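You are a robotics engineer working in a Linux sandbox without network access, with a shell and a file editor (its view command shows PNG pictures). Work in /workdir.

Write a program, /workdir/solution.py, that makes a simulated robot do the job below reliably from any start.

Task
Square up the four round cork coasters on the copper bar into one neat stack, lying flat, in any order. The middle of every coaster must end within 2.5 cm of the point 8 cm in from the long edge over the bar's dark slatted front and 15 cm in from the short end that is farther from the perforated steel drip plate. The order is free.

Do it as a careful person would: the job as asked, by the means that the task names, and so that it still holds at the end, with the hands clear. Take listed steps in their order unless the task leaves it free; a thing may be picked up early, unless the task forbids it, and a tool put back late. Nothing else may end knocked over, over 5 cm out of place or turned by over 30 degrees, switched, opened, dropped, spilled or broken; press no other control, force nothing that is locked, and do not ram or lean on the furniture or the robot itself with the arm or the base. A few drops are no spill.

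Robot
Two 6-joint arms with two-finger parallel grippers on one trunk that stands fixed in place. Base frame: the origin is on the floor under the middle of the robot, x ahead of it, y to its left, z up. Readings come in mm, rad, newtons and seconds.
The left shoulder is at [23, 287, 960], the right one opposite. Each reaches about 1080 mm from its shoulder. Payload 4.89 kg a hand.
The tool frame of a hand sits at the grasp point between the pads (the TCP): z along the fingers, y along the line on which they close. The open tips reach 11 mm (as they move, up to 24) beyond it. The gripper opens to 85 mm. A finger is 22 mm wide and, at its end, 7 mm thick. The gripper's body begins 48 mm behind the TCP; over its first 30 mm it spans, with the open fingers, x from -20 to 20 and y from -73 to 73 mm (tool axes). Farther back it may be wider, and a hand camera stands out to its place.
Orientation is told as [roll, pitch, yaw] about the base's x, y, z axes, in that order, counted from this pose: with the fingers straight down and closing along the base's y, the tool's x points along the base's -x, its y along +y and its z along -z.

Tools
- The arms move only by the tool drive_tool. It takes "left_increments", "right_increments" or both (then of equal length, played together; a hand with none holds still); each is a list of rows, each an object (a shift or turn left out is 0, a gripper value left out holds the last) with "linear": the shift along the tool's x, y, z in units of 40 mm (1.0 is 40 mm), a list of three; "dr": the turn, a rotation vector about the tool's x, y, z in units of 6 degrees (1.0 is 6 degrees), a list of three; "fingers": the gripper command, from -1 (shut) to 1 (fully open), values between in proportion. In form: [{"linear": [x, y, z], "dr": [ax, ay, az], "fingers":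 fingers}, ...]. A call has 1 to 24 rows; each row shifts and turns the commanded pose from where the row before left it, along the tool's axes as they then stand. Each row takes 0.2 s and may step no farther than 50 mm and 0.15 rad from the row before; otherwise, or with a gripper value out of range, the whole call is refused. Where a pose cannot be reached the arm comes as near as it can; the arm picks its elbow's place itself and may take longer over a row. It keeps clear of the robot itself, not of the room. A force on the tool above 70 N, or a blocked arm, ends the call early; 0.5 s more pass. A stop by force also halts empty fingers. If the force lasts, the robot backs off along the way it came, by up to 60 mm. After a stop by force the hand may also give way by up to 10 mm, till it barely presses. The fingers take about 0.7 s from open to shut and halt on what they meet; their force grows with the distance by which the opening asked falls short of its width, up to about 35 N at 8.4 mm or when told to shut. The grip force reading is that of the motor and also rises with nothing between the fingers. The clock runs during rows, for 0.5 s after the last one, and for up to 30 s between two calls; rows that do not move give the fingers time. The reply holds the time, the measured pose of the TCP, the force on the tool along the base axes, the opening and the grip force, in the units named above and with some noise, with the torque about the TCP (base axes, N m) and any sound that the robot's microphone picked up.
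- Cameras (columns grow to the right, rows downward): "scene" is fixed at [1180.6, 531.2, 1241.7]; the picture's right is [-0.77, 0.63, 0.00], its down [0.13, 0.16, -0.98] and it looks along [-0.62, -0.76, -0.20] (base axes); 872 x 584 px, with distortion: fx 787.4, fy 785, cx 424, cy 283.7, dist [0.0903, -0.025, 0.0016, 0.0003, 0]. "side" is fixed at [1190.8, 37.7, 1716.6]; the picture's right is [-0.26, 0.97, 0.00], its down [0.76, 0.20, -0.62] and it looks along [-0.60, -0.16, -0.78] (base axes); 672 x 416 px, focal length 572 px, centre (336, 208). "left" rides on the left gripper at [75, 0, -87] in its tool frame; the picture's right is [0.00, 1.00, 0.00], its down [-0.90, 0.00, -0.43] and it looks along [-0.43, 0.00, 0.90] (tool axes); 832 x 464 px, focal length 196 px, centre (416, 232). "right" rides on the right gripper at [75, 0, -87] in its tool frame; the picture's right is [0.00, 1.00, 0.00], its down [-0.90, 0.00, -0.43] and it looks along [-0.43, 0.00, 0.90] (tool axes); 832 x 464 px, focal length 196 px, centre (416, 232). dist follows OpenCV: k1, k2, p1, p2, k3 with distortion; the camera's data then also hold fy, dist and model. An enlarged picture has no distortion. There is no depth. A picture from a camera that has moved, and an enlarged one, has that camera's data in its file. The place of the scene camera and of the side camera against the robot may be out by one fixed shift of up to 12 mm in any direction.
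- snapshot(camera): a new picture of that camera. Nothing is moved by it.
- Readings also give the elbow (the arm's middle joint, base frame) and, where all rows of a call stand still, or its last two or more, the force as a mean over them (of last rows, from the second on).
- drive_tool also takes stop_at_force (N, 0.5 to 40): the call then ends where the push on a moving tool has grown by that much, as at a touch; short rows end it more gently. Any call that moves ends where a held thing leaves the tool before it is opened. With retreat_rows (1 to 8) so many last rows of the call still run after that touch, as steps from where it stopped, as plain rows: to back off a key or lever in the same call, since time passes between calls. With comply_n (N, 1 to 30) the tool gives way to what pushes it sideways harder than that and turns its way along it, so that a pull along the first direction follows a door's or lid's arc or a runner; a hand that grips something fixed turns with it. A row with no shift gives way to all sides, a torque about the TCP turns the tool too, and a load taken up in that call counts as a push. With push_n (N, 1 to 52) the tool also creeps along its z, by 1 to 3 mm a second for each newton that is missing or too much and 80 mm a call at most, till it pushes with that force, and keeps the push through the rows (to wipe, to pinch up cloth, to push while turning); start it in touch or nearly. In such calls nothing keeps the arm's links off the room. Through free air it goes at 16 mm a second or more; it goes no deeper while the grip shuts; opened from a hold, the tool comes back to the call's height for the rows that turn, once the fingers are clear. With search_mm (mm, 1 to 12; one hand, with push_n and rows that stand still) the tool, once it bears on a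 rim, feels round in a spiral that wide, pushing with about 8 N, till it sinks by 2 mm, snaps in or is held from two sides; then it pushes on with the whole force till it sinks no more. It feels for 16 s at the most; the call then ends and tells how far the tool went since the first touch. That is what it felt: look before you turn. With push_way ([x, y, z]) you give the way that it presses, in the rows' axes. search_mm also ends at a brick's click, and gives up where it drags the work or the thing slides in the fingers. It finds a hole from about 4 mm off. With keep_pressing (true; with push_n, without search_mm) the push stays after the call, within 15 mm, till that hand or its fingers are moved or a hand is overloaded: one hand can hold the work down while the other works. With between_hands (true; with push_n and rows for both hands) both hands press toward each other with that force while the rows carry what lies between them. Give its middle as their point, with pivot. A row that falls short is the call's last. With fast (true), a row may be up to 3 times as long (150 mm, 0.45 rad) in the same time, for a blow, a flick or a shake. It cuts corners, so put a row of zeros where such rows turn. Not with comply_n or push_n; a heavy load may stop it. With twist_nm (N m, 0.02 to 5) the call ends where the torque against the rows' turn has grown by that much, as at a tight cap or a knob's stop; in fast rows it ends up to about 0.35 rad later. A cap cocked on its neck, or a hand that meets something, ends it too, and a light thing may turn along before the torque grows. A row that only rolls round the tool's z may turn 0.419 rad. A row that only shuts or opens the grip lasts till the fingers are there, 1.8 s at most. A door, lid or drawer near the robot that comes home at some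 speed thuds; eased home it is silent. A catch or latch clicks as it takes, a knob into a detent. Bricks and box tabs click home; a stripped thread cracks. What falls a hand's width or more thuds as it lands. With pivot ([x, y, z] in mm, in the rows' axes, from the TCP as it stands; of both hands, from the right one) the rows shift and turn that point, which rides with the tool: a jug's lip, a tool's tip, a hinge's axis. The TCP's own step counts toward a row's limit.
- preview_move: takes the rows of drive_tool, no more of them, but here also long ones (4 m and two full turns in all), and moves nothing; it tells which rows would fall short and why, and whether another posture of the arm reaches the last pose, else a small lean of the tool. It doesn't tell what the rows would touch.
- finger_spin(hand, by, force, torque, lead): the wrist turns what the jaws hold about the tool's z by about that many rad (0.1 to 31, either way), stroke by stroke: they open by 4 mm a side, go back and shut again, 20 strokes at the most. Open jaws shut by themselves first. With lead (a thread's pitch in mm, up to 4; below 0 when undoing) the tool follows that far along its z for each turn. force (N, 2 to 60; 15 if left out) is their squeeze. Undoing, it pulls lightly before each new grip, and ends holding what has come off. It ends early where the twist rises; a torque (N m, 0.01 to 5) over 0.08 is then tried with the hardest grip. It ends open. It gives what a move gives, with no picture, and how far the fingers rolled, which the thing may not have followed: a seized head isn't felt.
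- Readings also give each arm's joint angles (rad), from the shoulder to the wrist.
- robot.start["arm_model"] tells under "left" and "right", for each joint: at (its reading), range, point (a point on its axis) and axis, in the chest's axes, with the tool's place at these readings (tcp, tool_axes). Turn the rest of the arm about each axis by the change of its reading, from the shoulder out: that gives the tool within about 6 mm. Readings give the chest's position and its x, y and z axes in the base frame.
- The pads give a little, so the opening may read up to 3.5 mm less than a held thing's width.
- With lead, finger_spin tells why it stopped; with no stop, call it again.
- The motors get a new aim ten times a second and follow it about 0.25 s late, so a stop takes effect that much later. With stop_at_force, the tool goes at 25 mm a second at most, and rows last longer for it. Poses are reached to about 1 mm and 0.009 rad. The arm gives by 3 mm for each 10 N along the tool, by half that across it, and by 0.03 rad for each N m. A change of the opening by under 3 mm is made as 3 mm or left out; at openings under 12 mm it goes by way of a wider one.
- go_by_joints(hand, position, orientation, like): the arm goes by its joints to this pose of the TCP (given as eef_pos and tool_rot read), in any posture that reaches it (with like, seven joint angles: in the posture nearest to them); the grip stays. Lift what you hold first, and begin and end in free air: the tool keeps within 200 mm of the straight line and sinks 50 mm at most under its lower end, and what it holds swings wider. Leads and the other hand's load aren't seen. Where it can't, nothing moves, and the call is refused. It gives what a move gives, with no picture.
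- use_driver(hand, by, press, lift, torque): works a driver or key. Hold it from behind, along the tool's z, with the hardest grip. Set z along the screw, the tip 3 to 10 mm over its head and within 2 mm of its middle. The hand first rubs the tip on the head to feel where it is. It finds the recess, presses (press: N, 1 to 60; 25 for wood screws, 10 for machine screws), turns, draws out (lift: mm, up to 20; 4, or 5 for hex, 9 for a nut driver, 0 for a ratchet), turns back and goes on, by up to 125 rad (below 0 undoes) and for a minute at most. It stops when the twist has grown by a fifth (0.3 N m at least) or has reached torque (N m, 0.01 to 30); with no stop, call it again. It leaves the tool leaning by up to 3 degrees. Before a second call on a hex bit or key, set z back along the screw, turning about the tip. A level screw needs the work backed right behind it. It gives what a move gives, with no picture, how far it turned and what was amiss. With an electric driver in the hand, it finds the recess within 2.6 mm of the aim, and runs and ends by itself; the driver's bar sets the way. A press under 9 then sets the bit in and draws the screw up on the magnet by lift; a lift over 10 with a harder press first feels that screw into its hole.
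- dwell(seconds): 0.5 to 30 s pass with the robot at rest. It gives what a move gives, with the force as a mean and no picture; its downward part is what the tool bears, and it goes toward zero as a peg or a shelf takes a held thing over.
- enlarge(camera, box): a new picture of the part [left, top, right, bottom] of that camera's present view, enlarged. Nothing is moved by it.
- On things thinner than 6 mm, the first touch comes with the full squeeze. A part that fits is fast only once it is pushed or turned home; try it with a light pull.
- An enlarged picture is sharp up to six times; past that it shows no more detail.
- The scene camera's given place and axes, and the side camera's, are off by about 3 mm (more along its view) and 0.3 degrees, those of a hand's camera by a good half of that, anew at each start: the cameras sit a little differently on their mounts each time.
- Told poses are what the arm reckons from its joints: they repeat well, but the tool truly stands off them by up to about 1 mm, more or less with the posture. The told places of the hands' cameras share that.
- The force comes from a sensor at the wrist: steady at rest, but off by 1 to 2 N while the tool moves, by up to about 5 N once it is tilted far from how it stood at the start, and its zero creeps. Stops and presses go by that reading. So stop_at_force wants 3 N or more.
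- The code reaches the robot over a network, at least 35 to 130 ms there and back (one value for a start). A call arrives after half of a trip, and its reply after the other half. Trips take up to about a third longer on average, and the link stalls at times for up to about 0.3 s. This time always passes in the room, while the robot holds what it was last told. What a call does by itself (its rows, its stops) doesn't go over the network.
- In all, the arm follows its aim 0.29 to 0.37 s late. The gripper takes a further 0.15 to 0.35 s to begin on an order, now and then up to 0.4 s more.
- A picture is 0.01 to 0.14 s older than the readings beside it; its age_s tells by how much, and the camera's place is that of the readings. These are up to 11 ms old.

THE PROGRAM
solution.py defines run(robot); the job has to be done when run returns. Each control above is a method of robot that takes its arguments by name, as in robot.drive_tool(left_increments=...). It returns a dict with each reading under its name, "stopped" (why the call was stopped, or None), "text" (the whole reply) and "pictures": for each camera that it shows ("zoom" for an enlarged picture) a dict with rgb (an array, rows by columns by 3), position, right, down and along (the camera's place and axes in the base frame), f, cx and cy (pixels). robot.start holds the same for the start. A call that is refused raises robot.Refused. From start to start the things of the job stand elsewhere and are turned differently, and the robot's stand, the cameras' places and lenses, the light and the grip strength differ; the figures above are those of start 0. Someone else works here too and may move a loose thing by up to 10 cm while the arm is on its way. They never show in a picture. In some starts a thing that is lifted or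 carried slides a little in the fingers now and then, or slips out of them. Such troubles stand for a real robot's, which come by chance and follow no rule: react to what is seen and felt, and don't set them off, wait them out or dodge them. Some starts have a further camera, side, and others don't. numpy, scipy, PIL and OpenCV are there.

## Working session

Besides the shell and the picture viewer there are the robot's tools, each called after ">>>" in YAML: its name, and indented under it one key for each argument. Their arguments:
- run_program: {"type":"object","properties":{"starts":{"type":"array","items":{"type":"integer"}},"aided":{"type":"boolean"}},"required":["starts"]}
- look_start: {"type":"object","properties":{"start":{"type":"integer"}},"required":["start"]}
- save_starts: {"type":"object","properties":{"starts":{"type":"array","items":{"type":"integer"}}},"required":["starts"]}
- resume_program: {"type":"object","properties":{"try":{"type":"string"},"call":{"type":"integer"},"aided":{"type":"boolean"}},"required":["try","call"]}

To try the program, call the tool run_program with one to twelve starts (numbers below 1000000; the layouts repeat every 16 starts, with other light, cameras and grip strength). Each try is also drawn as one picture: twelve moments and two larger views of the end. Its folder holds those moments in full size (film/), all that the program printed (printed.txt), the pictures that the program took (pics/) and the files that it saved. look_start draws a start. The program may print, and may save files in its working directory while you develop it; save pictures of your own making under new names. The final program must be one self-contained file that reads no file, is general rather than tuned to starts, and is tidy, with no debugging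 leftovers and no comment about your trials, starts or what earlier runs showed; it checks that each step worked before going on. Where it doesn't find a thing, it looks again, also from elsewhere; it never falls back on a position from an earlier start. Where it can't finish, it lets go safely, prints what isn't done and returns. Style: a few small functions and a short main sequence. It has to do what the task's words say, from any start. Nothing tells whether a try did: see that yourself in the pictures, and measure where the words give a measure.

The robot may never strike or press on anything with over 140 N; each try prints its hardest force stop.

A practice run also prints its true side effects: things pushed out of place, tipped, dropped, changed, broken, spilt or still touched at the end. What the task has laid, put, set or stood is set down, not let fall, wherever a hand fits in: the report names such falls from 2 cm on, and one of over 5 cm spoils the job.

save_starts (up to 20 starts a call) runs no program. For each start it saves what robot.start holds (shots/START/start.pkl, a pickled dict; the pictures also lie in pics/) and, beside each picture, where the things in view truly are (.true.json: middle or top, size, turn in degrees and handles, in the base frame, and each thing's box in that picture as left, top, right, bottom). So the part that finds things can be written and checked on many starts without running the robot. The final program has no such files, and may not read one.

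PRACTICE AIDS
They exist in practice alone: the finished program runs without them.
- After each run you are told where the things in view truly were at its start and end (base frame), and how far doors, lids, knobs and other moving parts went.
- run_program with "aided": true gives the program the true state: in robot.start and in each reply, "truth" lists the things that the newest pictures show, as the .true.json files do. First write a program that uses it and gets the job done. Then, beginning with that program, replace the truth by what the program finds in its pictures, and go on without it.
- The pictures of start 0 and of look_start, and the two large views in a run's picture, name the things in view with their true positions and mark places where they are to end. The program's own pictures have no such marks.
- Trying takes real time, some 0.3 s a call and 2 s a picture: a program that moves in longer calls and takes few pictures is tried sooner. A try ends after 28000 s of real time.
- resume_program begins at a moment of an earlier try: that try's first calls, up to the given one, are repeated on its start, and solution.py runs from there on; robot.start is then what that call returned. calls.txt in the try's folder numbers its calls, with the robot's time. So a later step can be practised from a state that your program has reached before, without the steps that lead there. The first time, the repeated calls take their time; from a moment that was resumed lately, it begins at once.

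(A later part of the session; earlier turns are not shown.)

View /tmp/m_scene0.png

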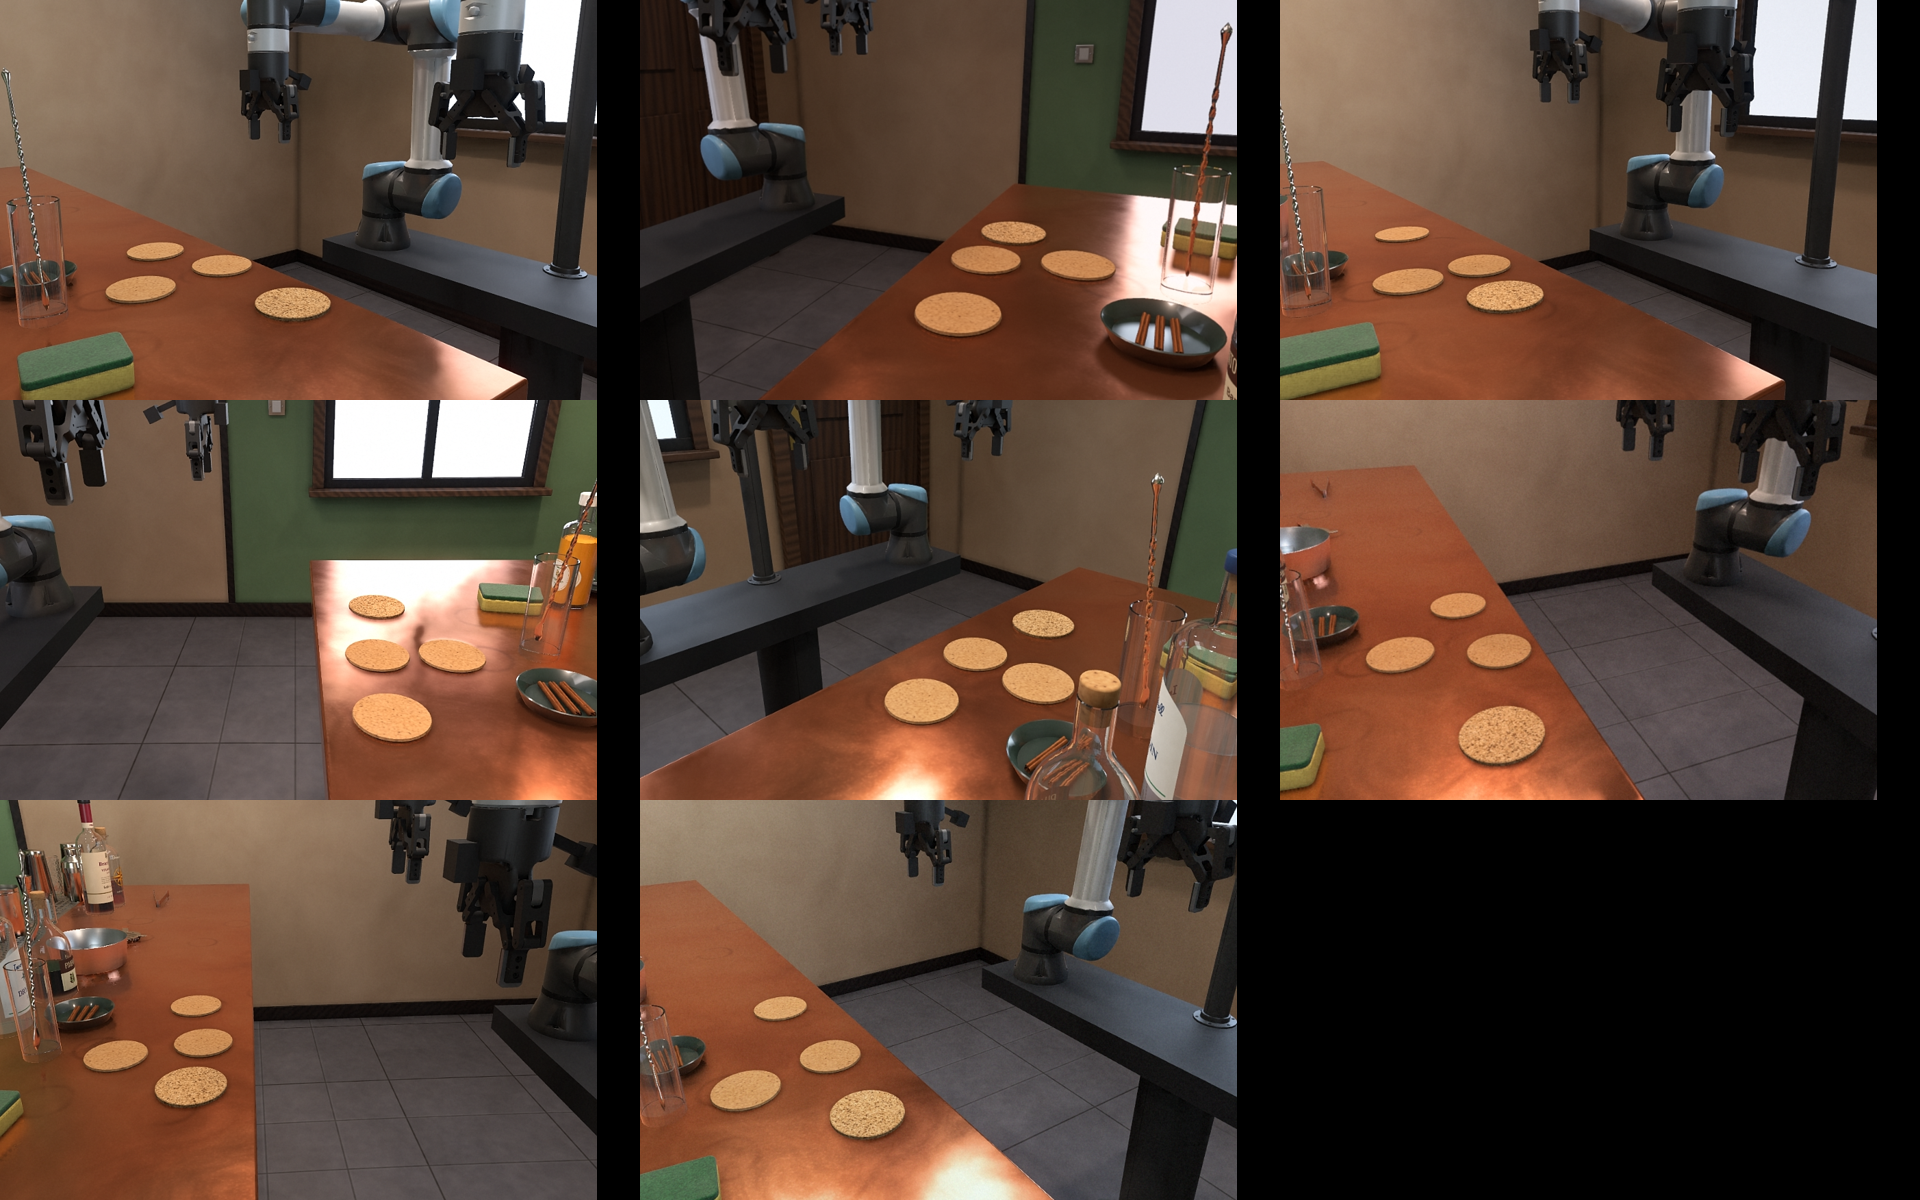

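View /tmp/m_scene1.png

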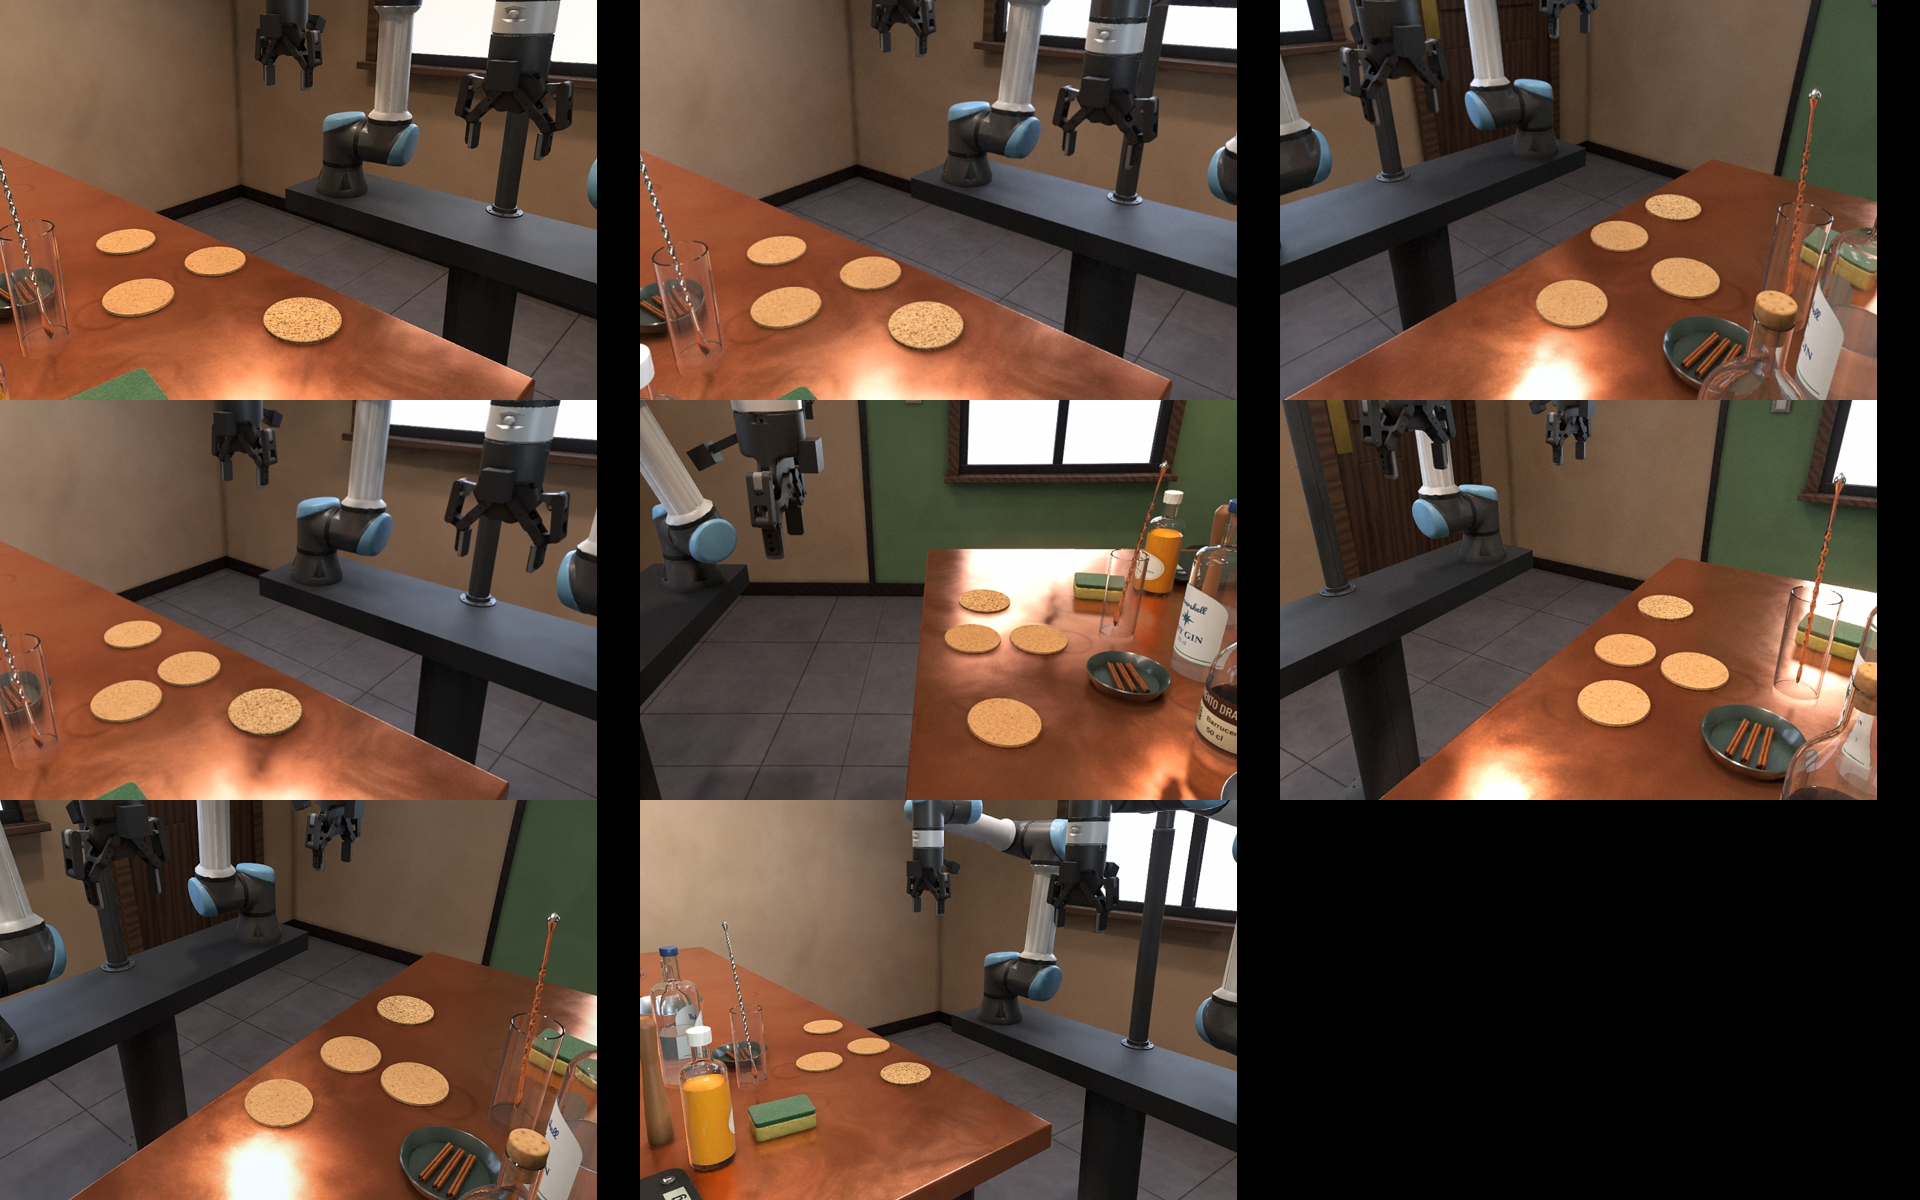

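View /tmp/m_side0.png

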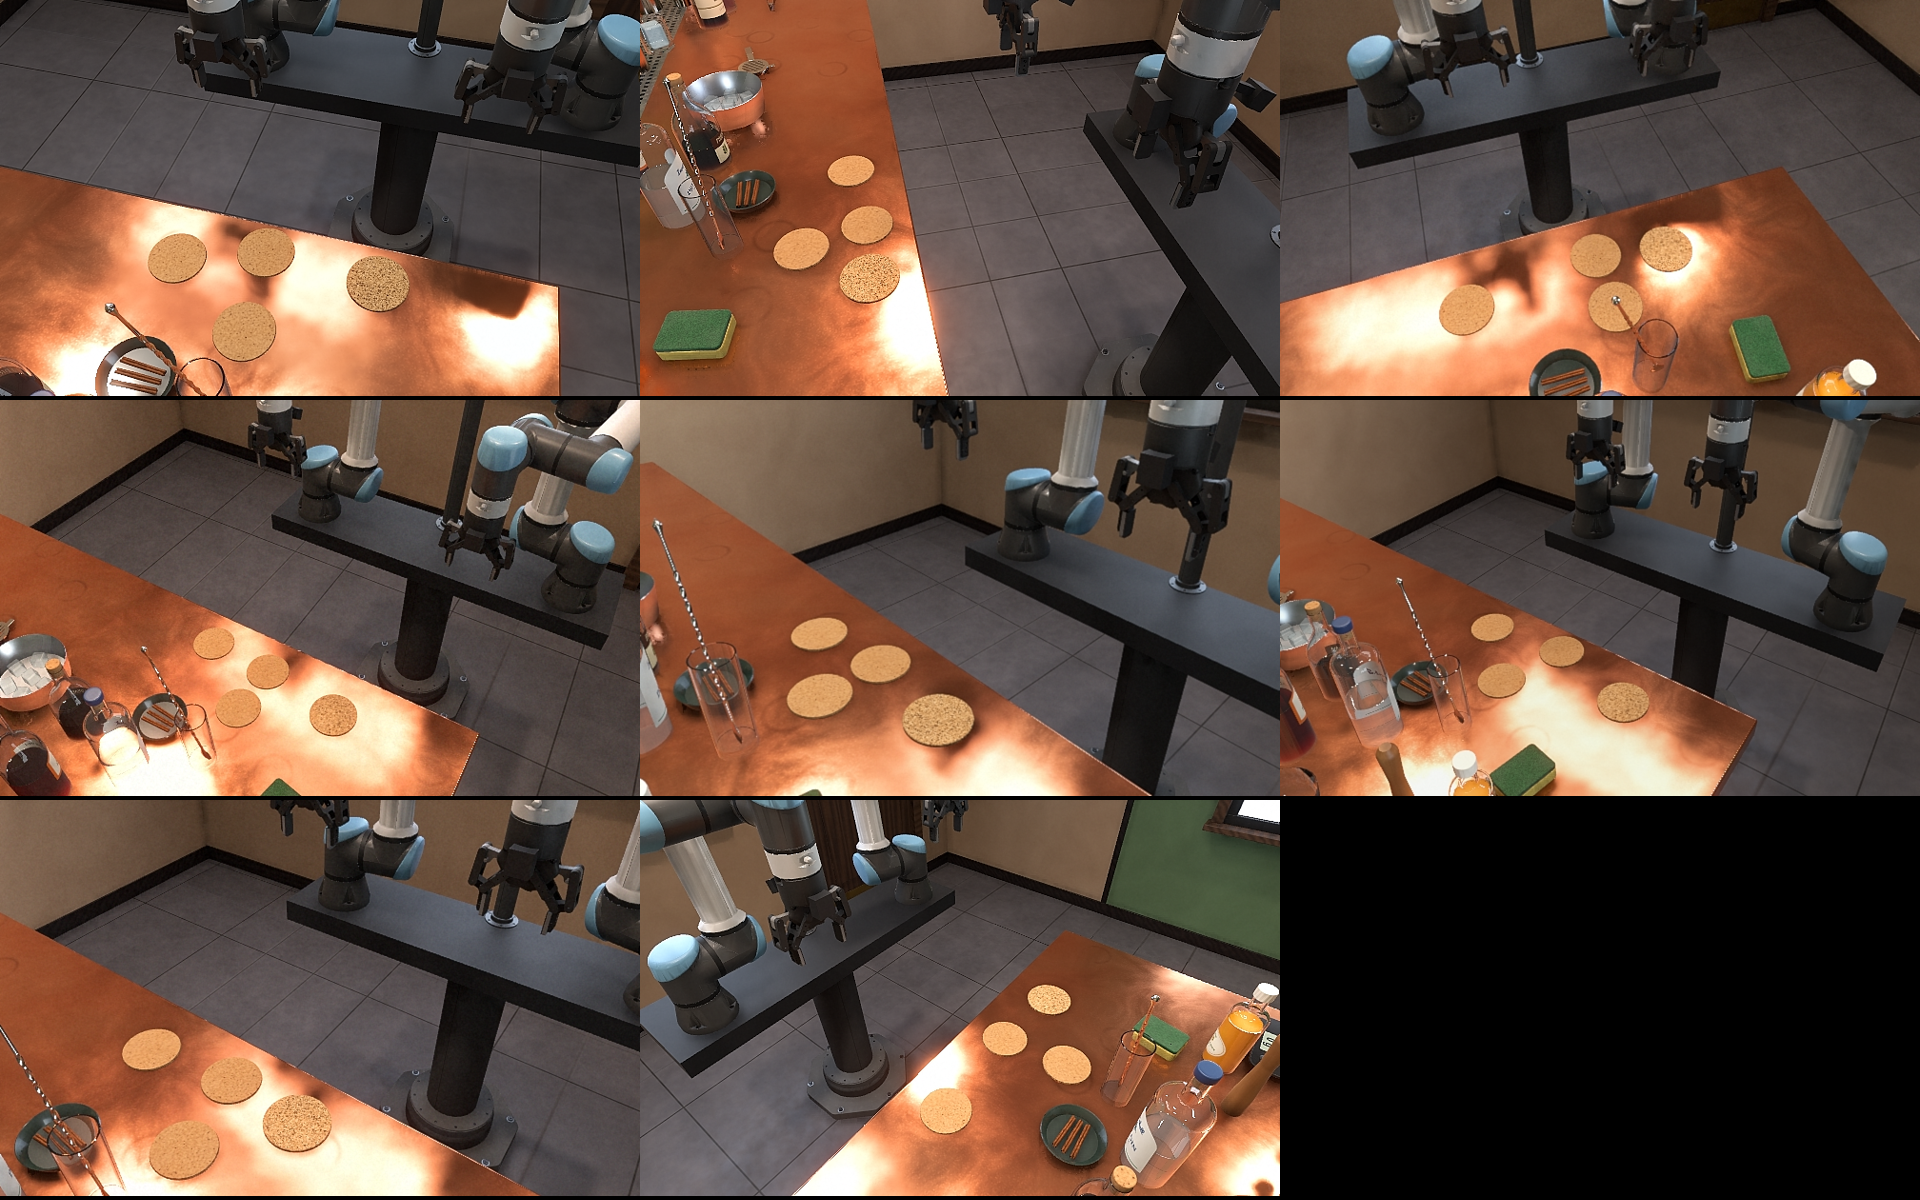

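View /tmp/m_right0.png

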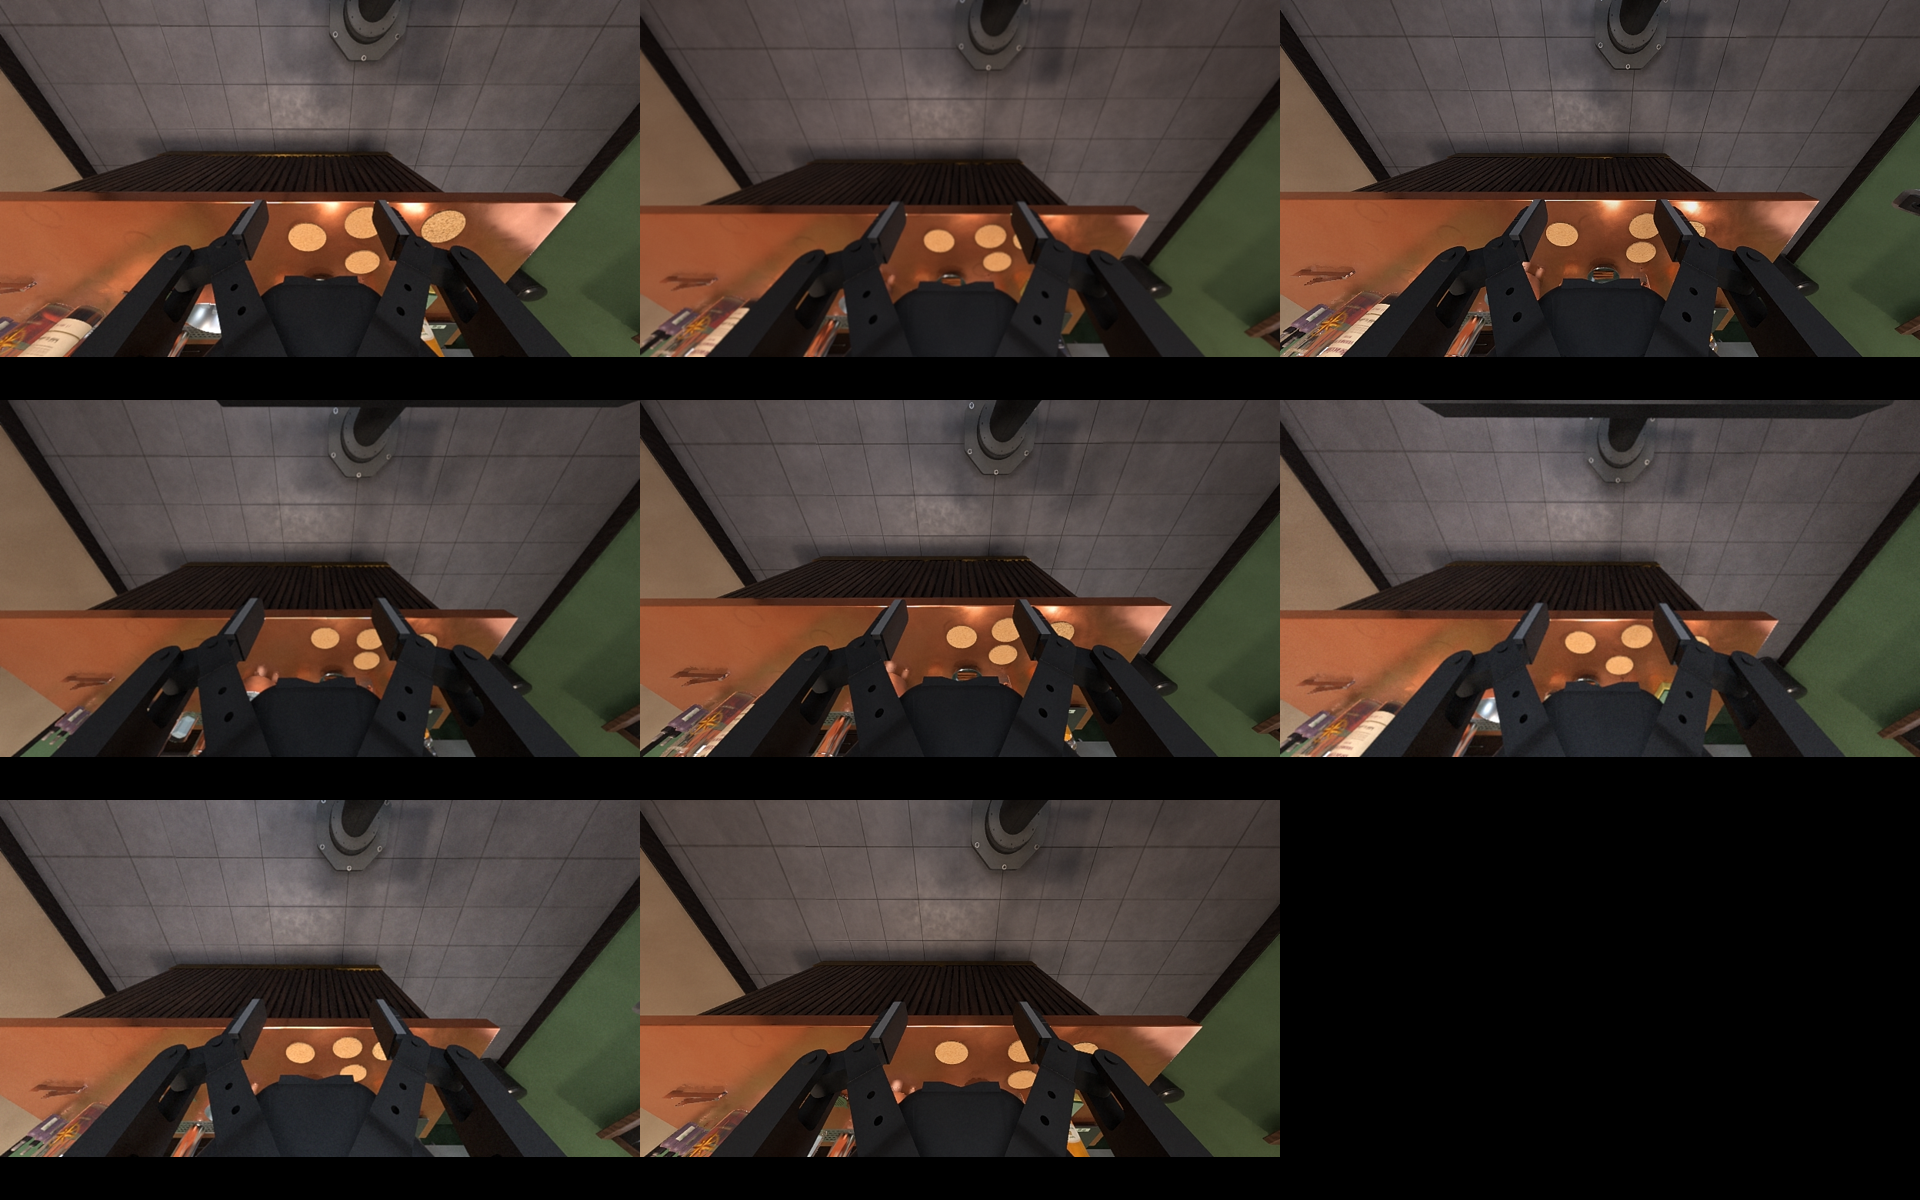

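```bash
mkdir -p /workdir/dev; cd /workdir/dev; cat > lib0.py <<'E'
import pickle
import numpy as np
from scipy.spatial.transform import Rotation as Rot

DOWN = np.diag([-1.0, 1.0, -1.0])
def rz(d): return Rot.from_euler('z', d, degrees=True).as_matrix()
def ry(d): return Rot.from_euler('y', d, degrees=True).as_matrix()
def attitude(heading, tilt, roll):
    return rz(heading) @ ry(-tilt) @ rz(roll) @ DOWN

class Arms:
    def __init__(self, robot):
        self.robot = robot; self.last = robot.start; self.n = 0
    def pose(self, h):
        return np.array(self.last[h+'_eef_pos'], float), Rot.from_euler('xyz', self.last[h+'_tool_rot']).as_matrix() @ DOWN
    def rows(self, h, p1, R1=None, step=35.0, turn=0.12):
        p0, R0 = self.pose(h)
        R1 = R0 if R1 is None else R1
        rv = Rot.from_matrix(R0.T @ R1).as_rotvec()
        n = int(max(1, np.ceil(np.linalg.norm(p1-p0)/step), np.ceil(np.linalg.norm(rv)/turn)))
        out = []
        for i in range(n):
            R = R0 @ Rot.from_rotvec(rv*i/n).as_matrix()
            out.append({'linear': (R.T @ (p1-p0)/n/40).tolist(), 'dr': (np.degrees(rv)/n/6).tolist()})
        return out
    def move(self, h, p1, R1=None, fingers=None, step=35.0, **kw):
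        p1 = np.array(p1, float)
        rows = self.rows(h, p1, R1, step)
        if fingers is not None:
            for r in rows: r['fingers'] = fingers
        for i in range(0, len(rows), 24):
            self.last = self.robot.drive_tool(**{h+'_increments': rows[i:i+24]}, **kw)
            if self.last['stopped']: break
        self.show(h, p1)
        return self.last
    def grip(self, h, f):
        self.last = self.robot.drive_tool(**{h+'_increments': [{'fingers': f}]})
        self.show(h)
    def show(self, h, aim=None):
        l = self.last
        print(f"t={l['t']:.1f}", h, 'aim', None if aim is None else np.round(aim,1), 'at', l[h+'_eef_pos'], l[h+'_tool_rot'], 'F', l[h+'_ft_force'], 'w', l[h+'_grip_width'], l[h+'_gripper_force'], 'q', np.round(l[h+'_joint angles'],2), l['stopped'], list(l.get('pictures',{})))
    def snap(self, cam):
        r = self.robot.snapshot(camera=cam)
        self.n += 1
        pickle.dump({k: v for k, v in r.items() if k!='pictures'} | {'pic': dict(r['pictures'][cam])}, open(f'snap{self.n:02d}_{cam}.pkl','wb'))
        if 'truth' in r:
            tr = r['truth']; tr = tr['things'] if isinstance(tr, dict) else tr
            print('   truth', [(t['centre'], t['tilt']) for t in tr if 'coaster' in t['name']])
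        return r
E
cat > e1.py <<'E'
def run(robot):
    a = Arms(robot)
    print(robot.start.get('truth'))
    a.move('left', [600, 330, 1200])
    print(a.last['text'])
    a.move('right', [600,-280,1150], attitude(-10, 10, -90), fingers=-1)
    R = attitude(-15, 35, 180)
    a.move('right', [760,-200,1150], R)
    a.snap('right'); a.snap('scene')
    robot.enlarge(camera='scene', box=[150,0,450,250])
    tip = 24*R[:,2]
    c = np.array([739,-172,950.])
    a.move('right', c-tip+[0,0,60], R)
    a.snap('right')
    a.move('right', c-tip+[0,0,20], R)
    a.move('right', c-tip+[0,0,-5], R, step=2, stop_at_force=4)
    print(a.last['text'])
    a.last = robot.dwell(seconds=0.5); a.show('right')
    p,_ = a.pose('right')
    a.move('right', p+[0,0,-1])
    a.snap('right')
    p,_ = a.pose('right')
    a.move('right', p+[-20,0,0], step=8)
    a.snap('right')
    p,_ = a.pose('right')
    a.move('right', p+[-20,0,0], step=8)
    a.snap('right')
    p,_ = a.pose('right')
    a.move('right', p+[0,0,80])
    a.snap('right')
    a.move('right', [760,-350,1150], attitude(-25, 35, 180))
    a.snap('right')
    a.move('left', [560, 200, 1100], attitude(0,45,45), fingers=-0.3)
    H = attitude(0,90,90)
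    a.move('left', [560, 100, 1000], H)
    a.move('left', [600, -172, 949], H)
    a.snap('left'); a.snap('scene'); a.snap('side')
E
cat lib0.py e1.py > ../solution.py
```

```text
(no output)
```

>>> run_program:
  starts: [0]
  aided: true

```text
start 0: the program ran to its end; ended at 38 s after 30 calls; force stops 0; side effects: none; picture: runs/002_start0/film.png
truly, at the start (base frame, mm): coaster middle [750.0, 18.0, 948.0], turned 65.0 degrees; copper bar top top [1010.0, -625.0, 945.0], turned -90.0 degrees; cork coaster middle [739.0, -172.0, 947.0], turned 3.0 degrees; cork coaster middle [786.0, -310.0, 947.0], turned -65.0 degrees; cork coaster middle [880.0, -160.0, 947.0], turned -90.0 degrees; cinnamon stick middle [970.0, -280.0, 954.0], turned -93.0 degrees
truly, at the end (base frame, mm): coaster middle [750.0, 18.0, 948.0], turned 65.0 degrees; cork coaster middle [739.0, -172.0, 947.0], turned 3.0 degrees; cork coaster middle [786.0, -310.0, 947.0], turned -65.0 degrees; cork coaster middle [880.0, -160.0, 947.0], turned -90.0 degrees; bar spoon middle [1010.0, -175.0, 1106.0], turned -90.0 degrees; cinnamon stick middle [970.0, -280.0, 954.0], turned -93.0 degrees; spoon glass middle [1010.0, -150.0, 1020.0], turned -90.0 degrees; cinnamon stick middle [985.0, -280.0, 954.0], turned -90.0 degrees; garnish dish middle [985.0, -280.0, 956.0], turned -90.0 degrees; cinnamon stick middle [1000.0, -280.0, 954.0], turned -87.0 degrees; dry gin bottle stopper middle [1100.0, -250.0, 1190.0], turned -80.0 degrees; pimento dram bottle stopper middle [1070.0, -405.0, 1135.0], turned -75.0 degrees; dry gin bottle middle [1100.0, -250.0, 1068.0], turned -80.0 degrees
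 [0.0, 1.0, 0.0], [0.0, 0.0, 1.0]]
t=20.1 right aim None at [719.2, -222.3, 1112.8] [0.148, 0.522, -2.915] F [2.0, -0.5, 1.2] w 0.0 26.8 q [0.13 0.22 0.   1.62 2.38 1.67 3.06] None []
t=21.1 right aim [ 719.2 -222.3 1111.8] at [719.2, -222.4, 1111.7] [0.148, 0.522, -2.915] F [2.1, -0.8, 1.7] w 0.0 26.8 q [0.13 0.22 0.   1.62 2.38 1.67 3.06] None []
   truth [([750.0, 18.0, 948.0], 0), ([739.0, -172.0, 947.0], 0), ([786.0, -310.0, 947.0], 0), ([880.0, -160.0, 947.0], 0)]
t=22.6 right aim [ 699.2 -222.4 1111.7] at [699.7, -223.1, 1111.6] [0.148, 0.524, -2.915] F [2.7, 0.1, 1.2] w 0.0 27.3 q [0.13 0.18 0.   1.68 2.39 1.67 3.06] None []
   truth [([750.0, 18.0, 948.0], 0), ([739.0, -172.0, 947.0], 0), ([786.0, -310.0, 947.0], 0), ([880.0, -160.0, 947.0], 0)]
t=25.1 right aim [ 679.7 -223.1 1111.6] at [679.7, -222.4, 1111.3] [0.148, 0.522, -2.907] F [1.9, -0.2, 1.8] w 0.0 26.6 q [0.14 0.14 0.   1.73 2.4  1.67 3.06] None []
   truth [([750.0, 18.0, 948.0], 0), ([739.0, -172.0, 947.0], 0), ([786.0, -310.0, 947.0], 0), ([880.0, -160.0, 947.0], 0)]
t=26.7 right aim [ 679.7 -222.4 1191.3] at [679.7, -222.8, 1191.2] [0.148, 0.522, -2.906] F [2.4, -0.4, 0.5] w 0.0 27.1 q [0.14 0.1  0.   1.56 2.19 1.67 3.06] None []
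   truth [([750.0, 18.0, 948.0], 0), ([739.0, -172.0, 947.0], 0), ([786.0, -310.0, 947.0], 0), ([880.0, -160.0, 947.0], 0)]
t=28.8 right aim [ 760. -350. 1150.] at [680.9, -224.9, 1191.5] [0.148, 0.522, -2.906] F [2.1, -0.3, 1.4] w 0.0 27.0 q [0.13 0.1  0.   1.56 2.19 1.67 3.05] None []
   truth [([750.0, 18.0, 948.0], 0), ([739.0, -172.0, 947.0], 0), ([786.0, -310.0, 947.0], 0), ([880.0, -160.0, 947.0], 0)]
t=31.8 left aim [ 560.  200. 1100.] at [560.3, 200.4, 1100.4] [-0.618, -0.527, 0.955] F [-0.9, 0.8, -1.3] w 29.7 0.1 q [ 0.24 -0.11  0.    2.16  2.83  1.74  0.96] None []
t=34.6 left aim [ 560.  100. 1000.] at [560.5, 99.2, 999.9] [-1.566, 0.0, 1.571] F [-2.0, 1.9, -3.0] w 29.7 0.0 q [0.56 0.72 0.   2.14 4.43 2.13 1.57] None []
t=37.0 left aim [ 600. -172.  949.] at [599.5, -171.7, 950.2] [-1.571, 0.005, 1.571] F [-2.1, 2.1, -3.1] w 29.7 0.1 q [0.9  1.13 0.   1.27 3.98 2.47 1.58] None []
   truth [([750.0, 18.0, 948.0], 0), ([739.0, -172.0, 947.0], 0), ([786.0, -310.0, 947.0], 0), ([880.0, -160.0, 947.0], 0)]
   truth [([750.0, 18.0, 948.0], 0), ([739.0, -172.0, 947.0], 0), ([786.0, -310.0, 947.0], 0), ([880.0, -160.0, 947.0], 0)]
   truth [([750.0, 18.0, 948.0], 0), ([739.0, -172.0, 947.0], 0), ([786.0, -310.0, 947.0], 0), ([880.0, -160.0, 947.0], 0)]
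```

```bash
cd /workdir/runs/002_start0; ls . pics; cut -c1-260 printed.txt | sed -n '2,75p' | grep -v -E '^(left_|right_|chest|t:)'
```

```text
.:
calls.txt
film
film.png
pics
printed.txt
snap01_right.pkl
snap02_scene.pkl
snap03_right.pkl
snap04_right.pkl
snap05_right.pkl
snap06_right.pkl
snap07_right.pkl
snap08_right.pkl
snap09_left.pkl
snap10_scene.pkl
snap11_side.pkl
solution.py

pics:
000_left.json
000_left.png
000_right.json
000_right.png
000_scene.json
000_scene.png
000_side.json
000_side.png
005_right.json
005_right.png
006_scene.json
006_scene.png
007_zoom.json
007_zoom.png
009_right.json
009_right.png
019_right.json
019_right.png
021_right.json
021_right.png
023_right.json
023_right.png
026_right.json
026_right.png
028_right.json
028_right.png
034_left.json
034_left.png
035_scene.json
035_scene.png
036_side.json
036_side.png
t=2.0 left aim [ 600.  330. 1200.] at [599.4, 329.9, 1199.7] [-0.002, 0.0, 0.0] F [-0.3, -0.2, 0.1] w 85.3 0.1 q [-0.08  0.1   0.    1.32  1.42  1.57 -0.08] None []
left joints allow a turn about the tool's z of: [2.967, -3.142]
t=5.8 right aim [ 600. -280. 1150.] at [599.4, -279.7, 1149.9] [0.178, 0.0, -1.749] F [0.5, -0.7, 0.9] w 0.0 26.8 q [0.03 0.02 0.   1.58 1.78 1.61 1.77] None []
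t=9.0 right aim [ 760. -200. 1150.] at [718.7, -220.9, 1149.4] [0.157, 0.489, -2.911] F [1.5, -1.1, 1.1] w 0.0 26.6 q [0.14 0.21 0.   1.52 2.23 1.68 3.06] None []
   truth [([750.0, 18.0, 948.0], 0), ([739.0, -172.0, 947.0], 0), ([786.0, -310.0, 947.0], 0), ([880.0, -160.0, 947.0], 0)]
   truth [([750.0, 18.0, 948.0], 0), ([739.0, -172.0, 947.0], 0), ([786.0, -310.0, 947.0], 0), ([880.0, -160.0, 947.0], 0)]
t=10.5 right aim [ 725.7 -168.4 1029.7] at [719.8, -221.1, 1147.0] [0.157, 0.489, -2.911] F [1.6, -0.3, 1.5] w 0.0 27.0 q [0.14 0.22 0.   1.52 2.24 1.68 3.06] None []
   truth [([750.0, 18.0, 948.0], 0), ([739.0, -172.0, 947.0], 0), ([786.0, -310.0, 947.0], 0), ([880.0, -160.0, 947.0], 0)]
t=11.7 right aim [ 725.7 -168.4  989.7] at [719.2, -221.2, 1143.4] [0.159, 0.497, -2.91] F [2.0, -0.4, 1.7] w 0.0 27.4 q [0.14 0.22 0.   1.54 2.26 1.68 3.06] None []
t=18.9 right aim [ 725.7 -168.4  964.7] at [719.1, -222.3, 1112.8] [0.148, 0.522, -2.915] F [1.9, -0.8, 1.6] w 0.0 26.8 q [0.13 0.22 0.   1.62 2.38 1.67 3.06] None []
right hand out of reach, approached as far as the arm can: row 5 (row 5: joint 6 at its end (1 is at the shoulder); short by 3.0 mm and 0.017 rad)
right joints allow a turn about the tool's z of: [0.0, -6.109]
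t=20.1 right aim None at [719.2, -222.3, 1112.8] [0.148, 0.522, -2.915] F [2.0, -0.5, 1.2] w 0.0 26.8 q [0.13 0.22 0.   1.62 2.38 1.67 3.06] None []
t=21.1 right aim [ 719.2 -222.3 1111.8] at [719.2, -222.4, 1111.7] [0.148, 0.522, -2.915] F [2.1, -0.8, 1.7] w 0.0 26.8 q [0.13 0.22 0.   1.62 2.38 1.67 3.06] None []
   truth [([750.0, 18.0, 948.0], 0), ([739.0, -172.0, 947.0], 0), ([786.0, -310.0, 947.0], 0), ([880.0, -160.0, 947.0], 0)]
t=22.6 right aim [ 699.2 -222.4 1111.7] at [699.7, -223.1, 1111.6] [0.148, 0.524, -2.915] F [2.7, 0.1, 1.2] w 0.0 27.3 q [0.13 0.18 0.   1.68 2.39 1.67 3.06] None []
   truth [([750.0, 18.0, 948.0], 0), ([739.0, -172.0, 947.0], 0), ([786.0, -310.0, 947.0], 0), ([880.0, -160.0, 947.0], 0)]
t=25.1 right aim [ 679.7 -223.1 1111.6] at [679.7, -222.4, 1111.3] [0.148, 0.522, -2.907] F [1.9, -0.2, 1.8] w 0.0 26.6 q [0.14 0.14 0.   1.73 2.4  1.67 3.06] None []
   truth [([750.0, 18.0, 948.0], 0), ([739.0, -172.0, 947.0], 0), ([786.0, -310.0, 947.0], 0), ([880.0, -160.0, 947.0], 0)]
t=26.7 right aim [ 679.7 -222.4 1191.3] at [679.7, -222.8, 1191.2] [0.148, 0.522, -2.906] F [2.4, -0.4, 0.5] w 0.0 27.1 q [0.14 0.1  0.   1.56 2.19 1.67 3.06] None []
   truth [([750.0, 18.0, 948.0], 0), ([739.0, -172.0, 947.0], 0), ([786.0, -310.0, 947.0], 0), ([880.0, -160.0, 947.0], 0)]
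t=28.8 right aim [ 760. -350. 1150.] at [680.9, -224.9, 1191.5] [0.148, 0.522, -2.906] F [2.1, -0.3, 1.4] w 0.0 27.0 q [0.13 0.1  0.   1.56 2.19 1.67 3.05] None []
   truth [([750.0, 18.0, 948.0], 0), ([739.0, -172.0, 947.0], 0), ([786.0, -310.0, 947.0], 0), ([880.0, -160.0, 947.0], 0)]
t=31.8 left aim [ 560.  200. 1100.] at [560.3, 200.4, 1100.4] [-0.618, -0.527, 0.955] F [-0.9, 0.8, -1.3] w 29.7 0.1 q [ 0.24 -0.11  0.    2.16  2.83  1.74  0.96] None []
t=34.6 left aim [ 560.  100. 1000.] at [560.5, 99.2, 999.9] [-1.566, 0.0, 1.571] F [-2.0, 1.9, -3.0] w 29.7 0.0 q [0.56 0.72 0.   2.14 4.43 2.13 1.57] None []
t=37.0 left aim [ 600. -172.  949.] at [599.5, -171.7, 950.2] [-1.571, 0.005, 1.571] F [-2.1, 2.1, -3.1] w 29.7 0.1 q [0.9  1.13 0.   1.27 3.98 2.47 1.58] None []
   truth [([750.0, 18.0, 948.0], 0), ([739.0, -172.0, 947.0], 0), ([786.0, -310.0, 947.0], 0), ([880.0, -160.0, 947.0], 0)]
   truth [([750.0, 18.0, 948.0], 0), ([739.0, -172.0, 947.0], 0), ([786.0, -310.0, 947.0], 0), ([880.0, -160.0, 947.0], 0)]
   truth [([750.0, 18.0, 948.0], 0), ([739.0, -172.0, 947.0], 0), ([786.0, -310.0, 947.0], 0), ([880.0, -160.0, 947.0], 0)]
```

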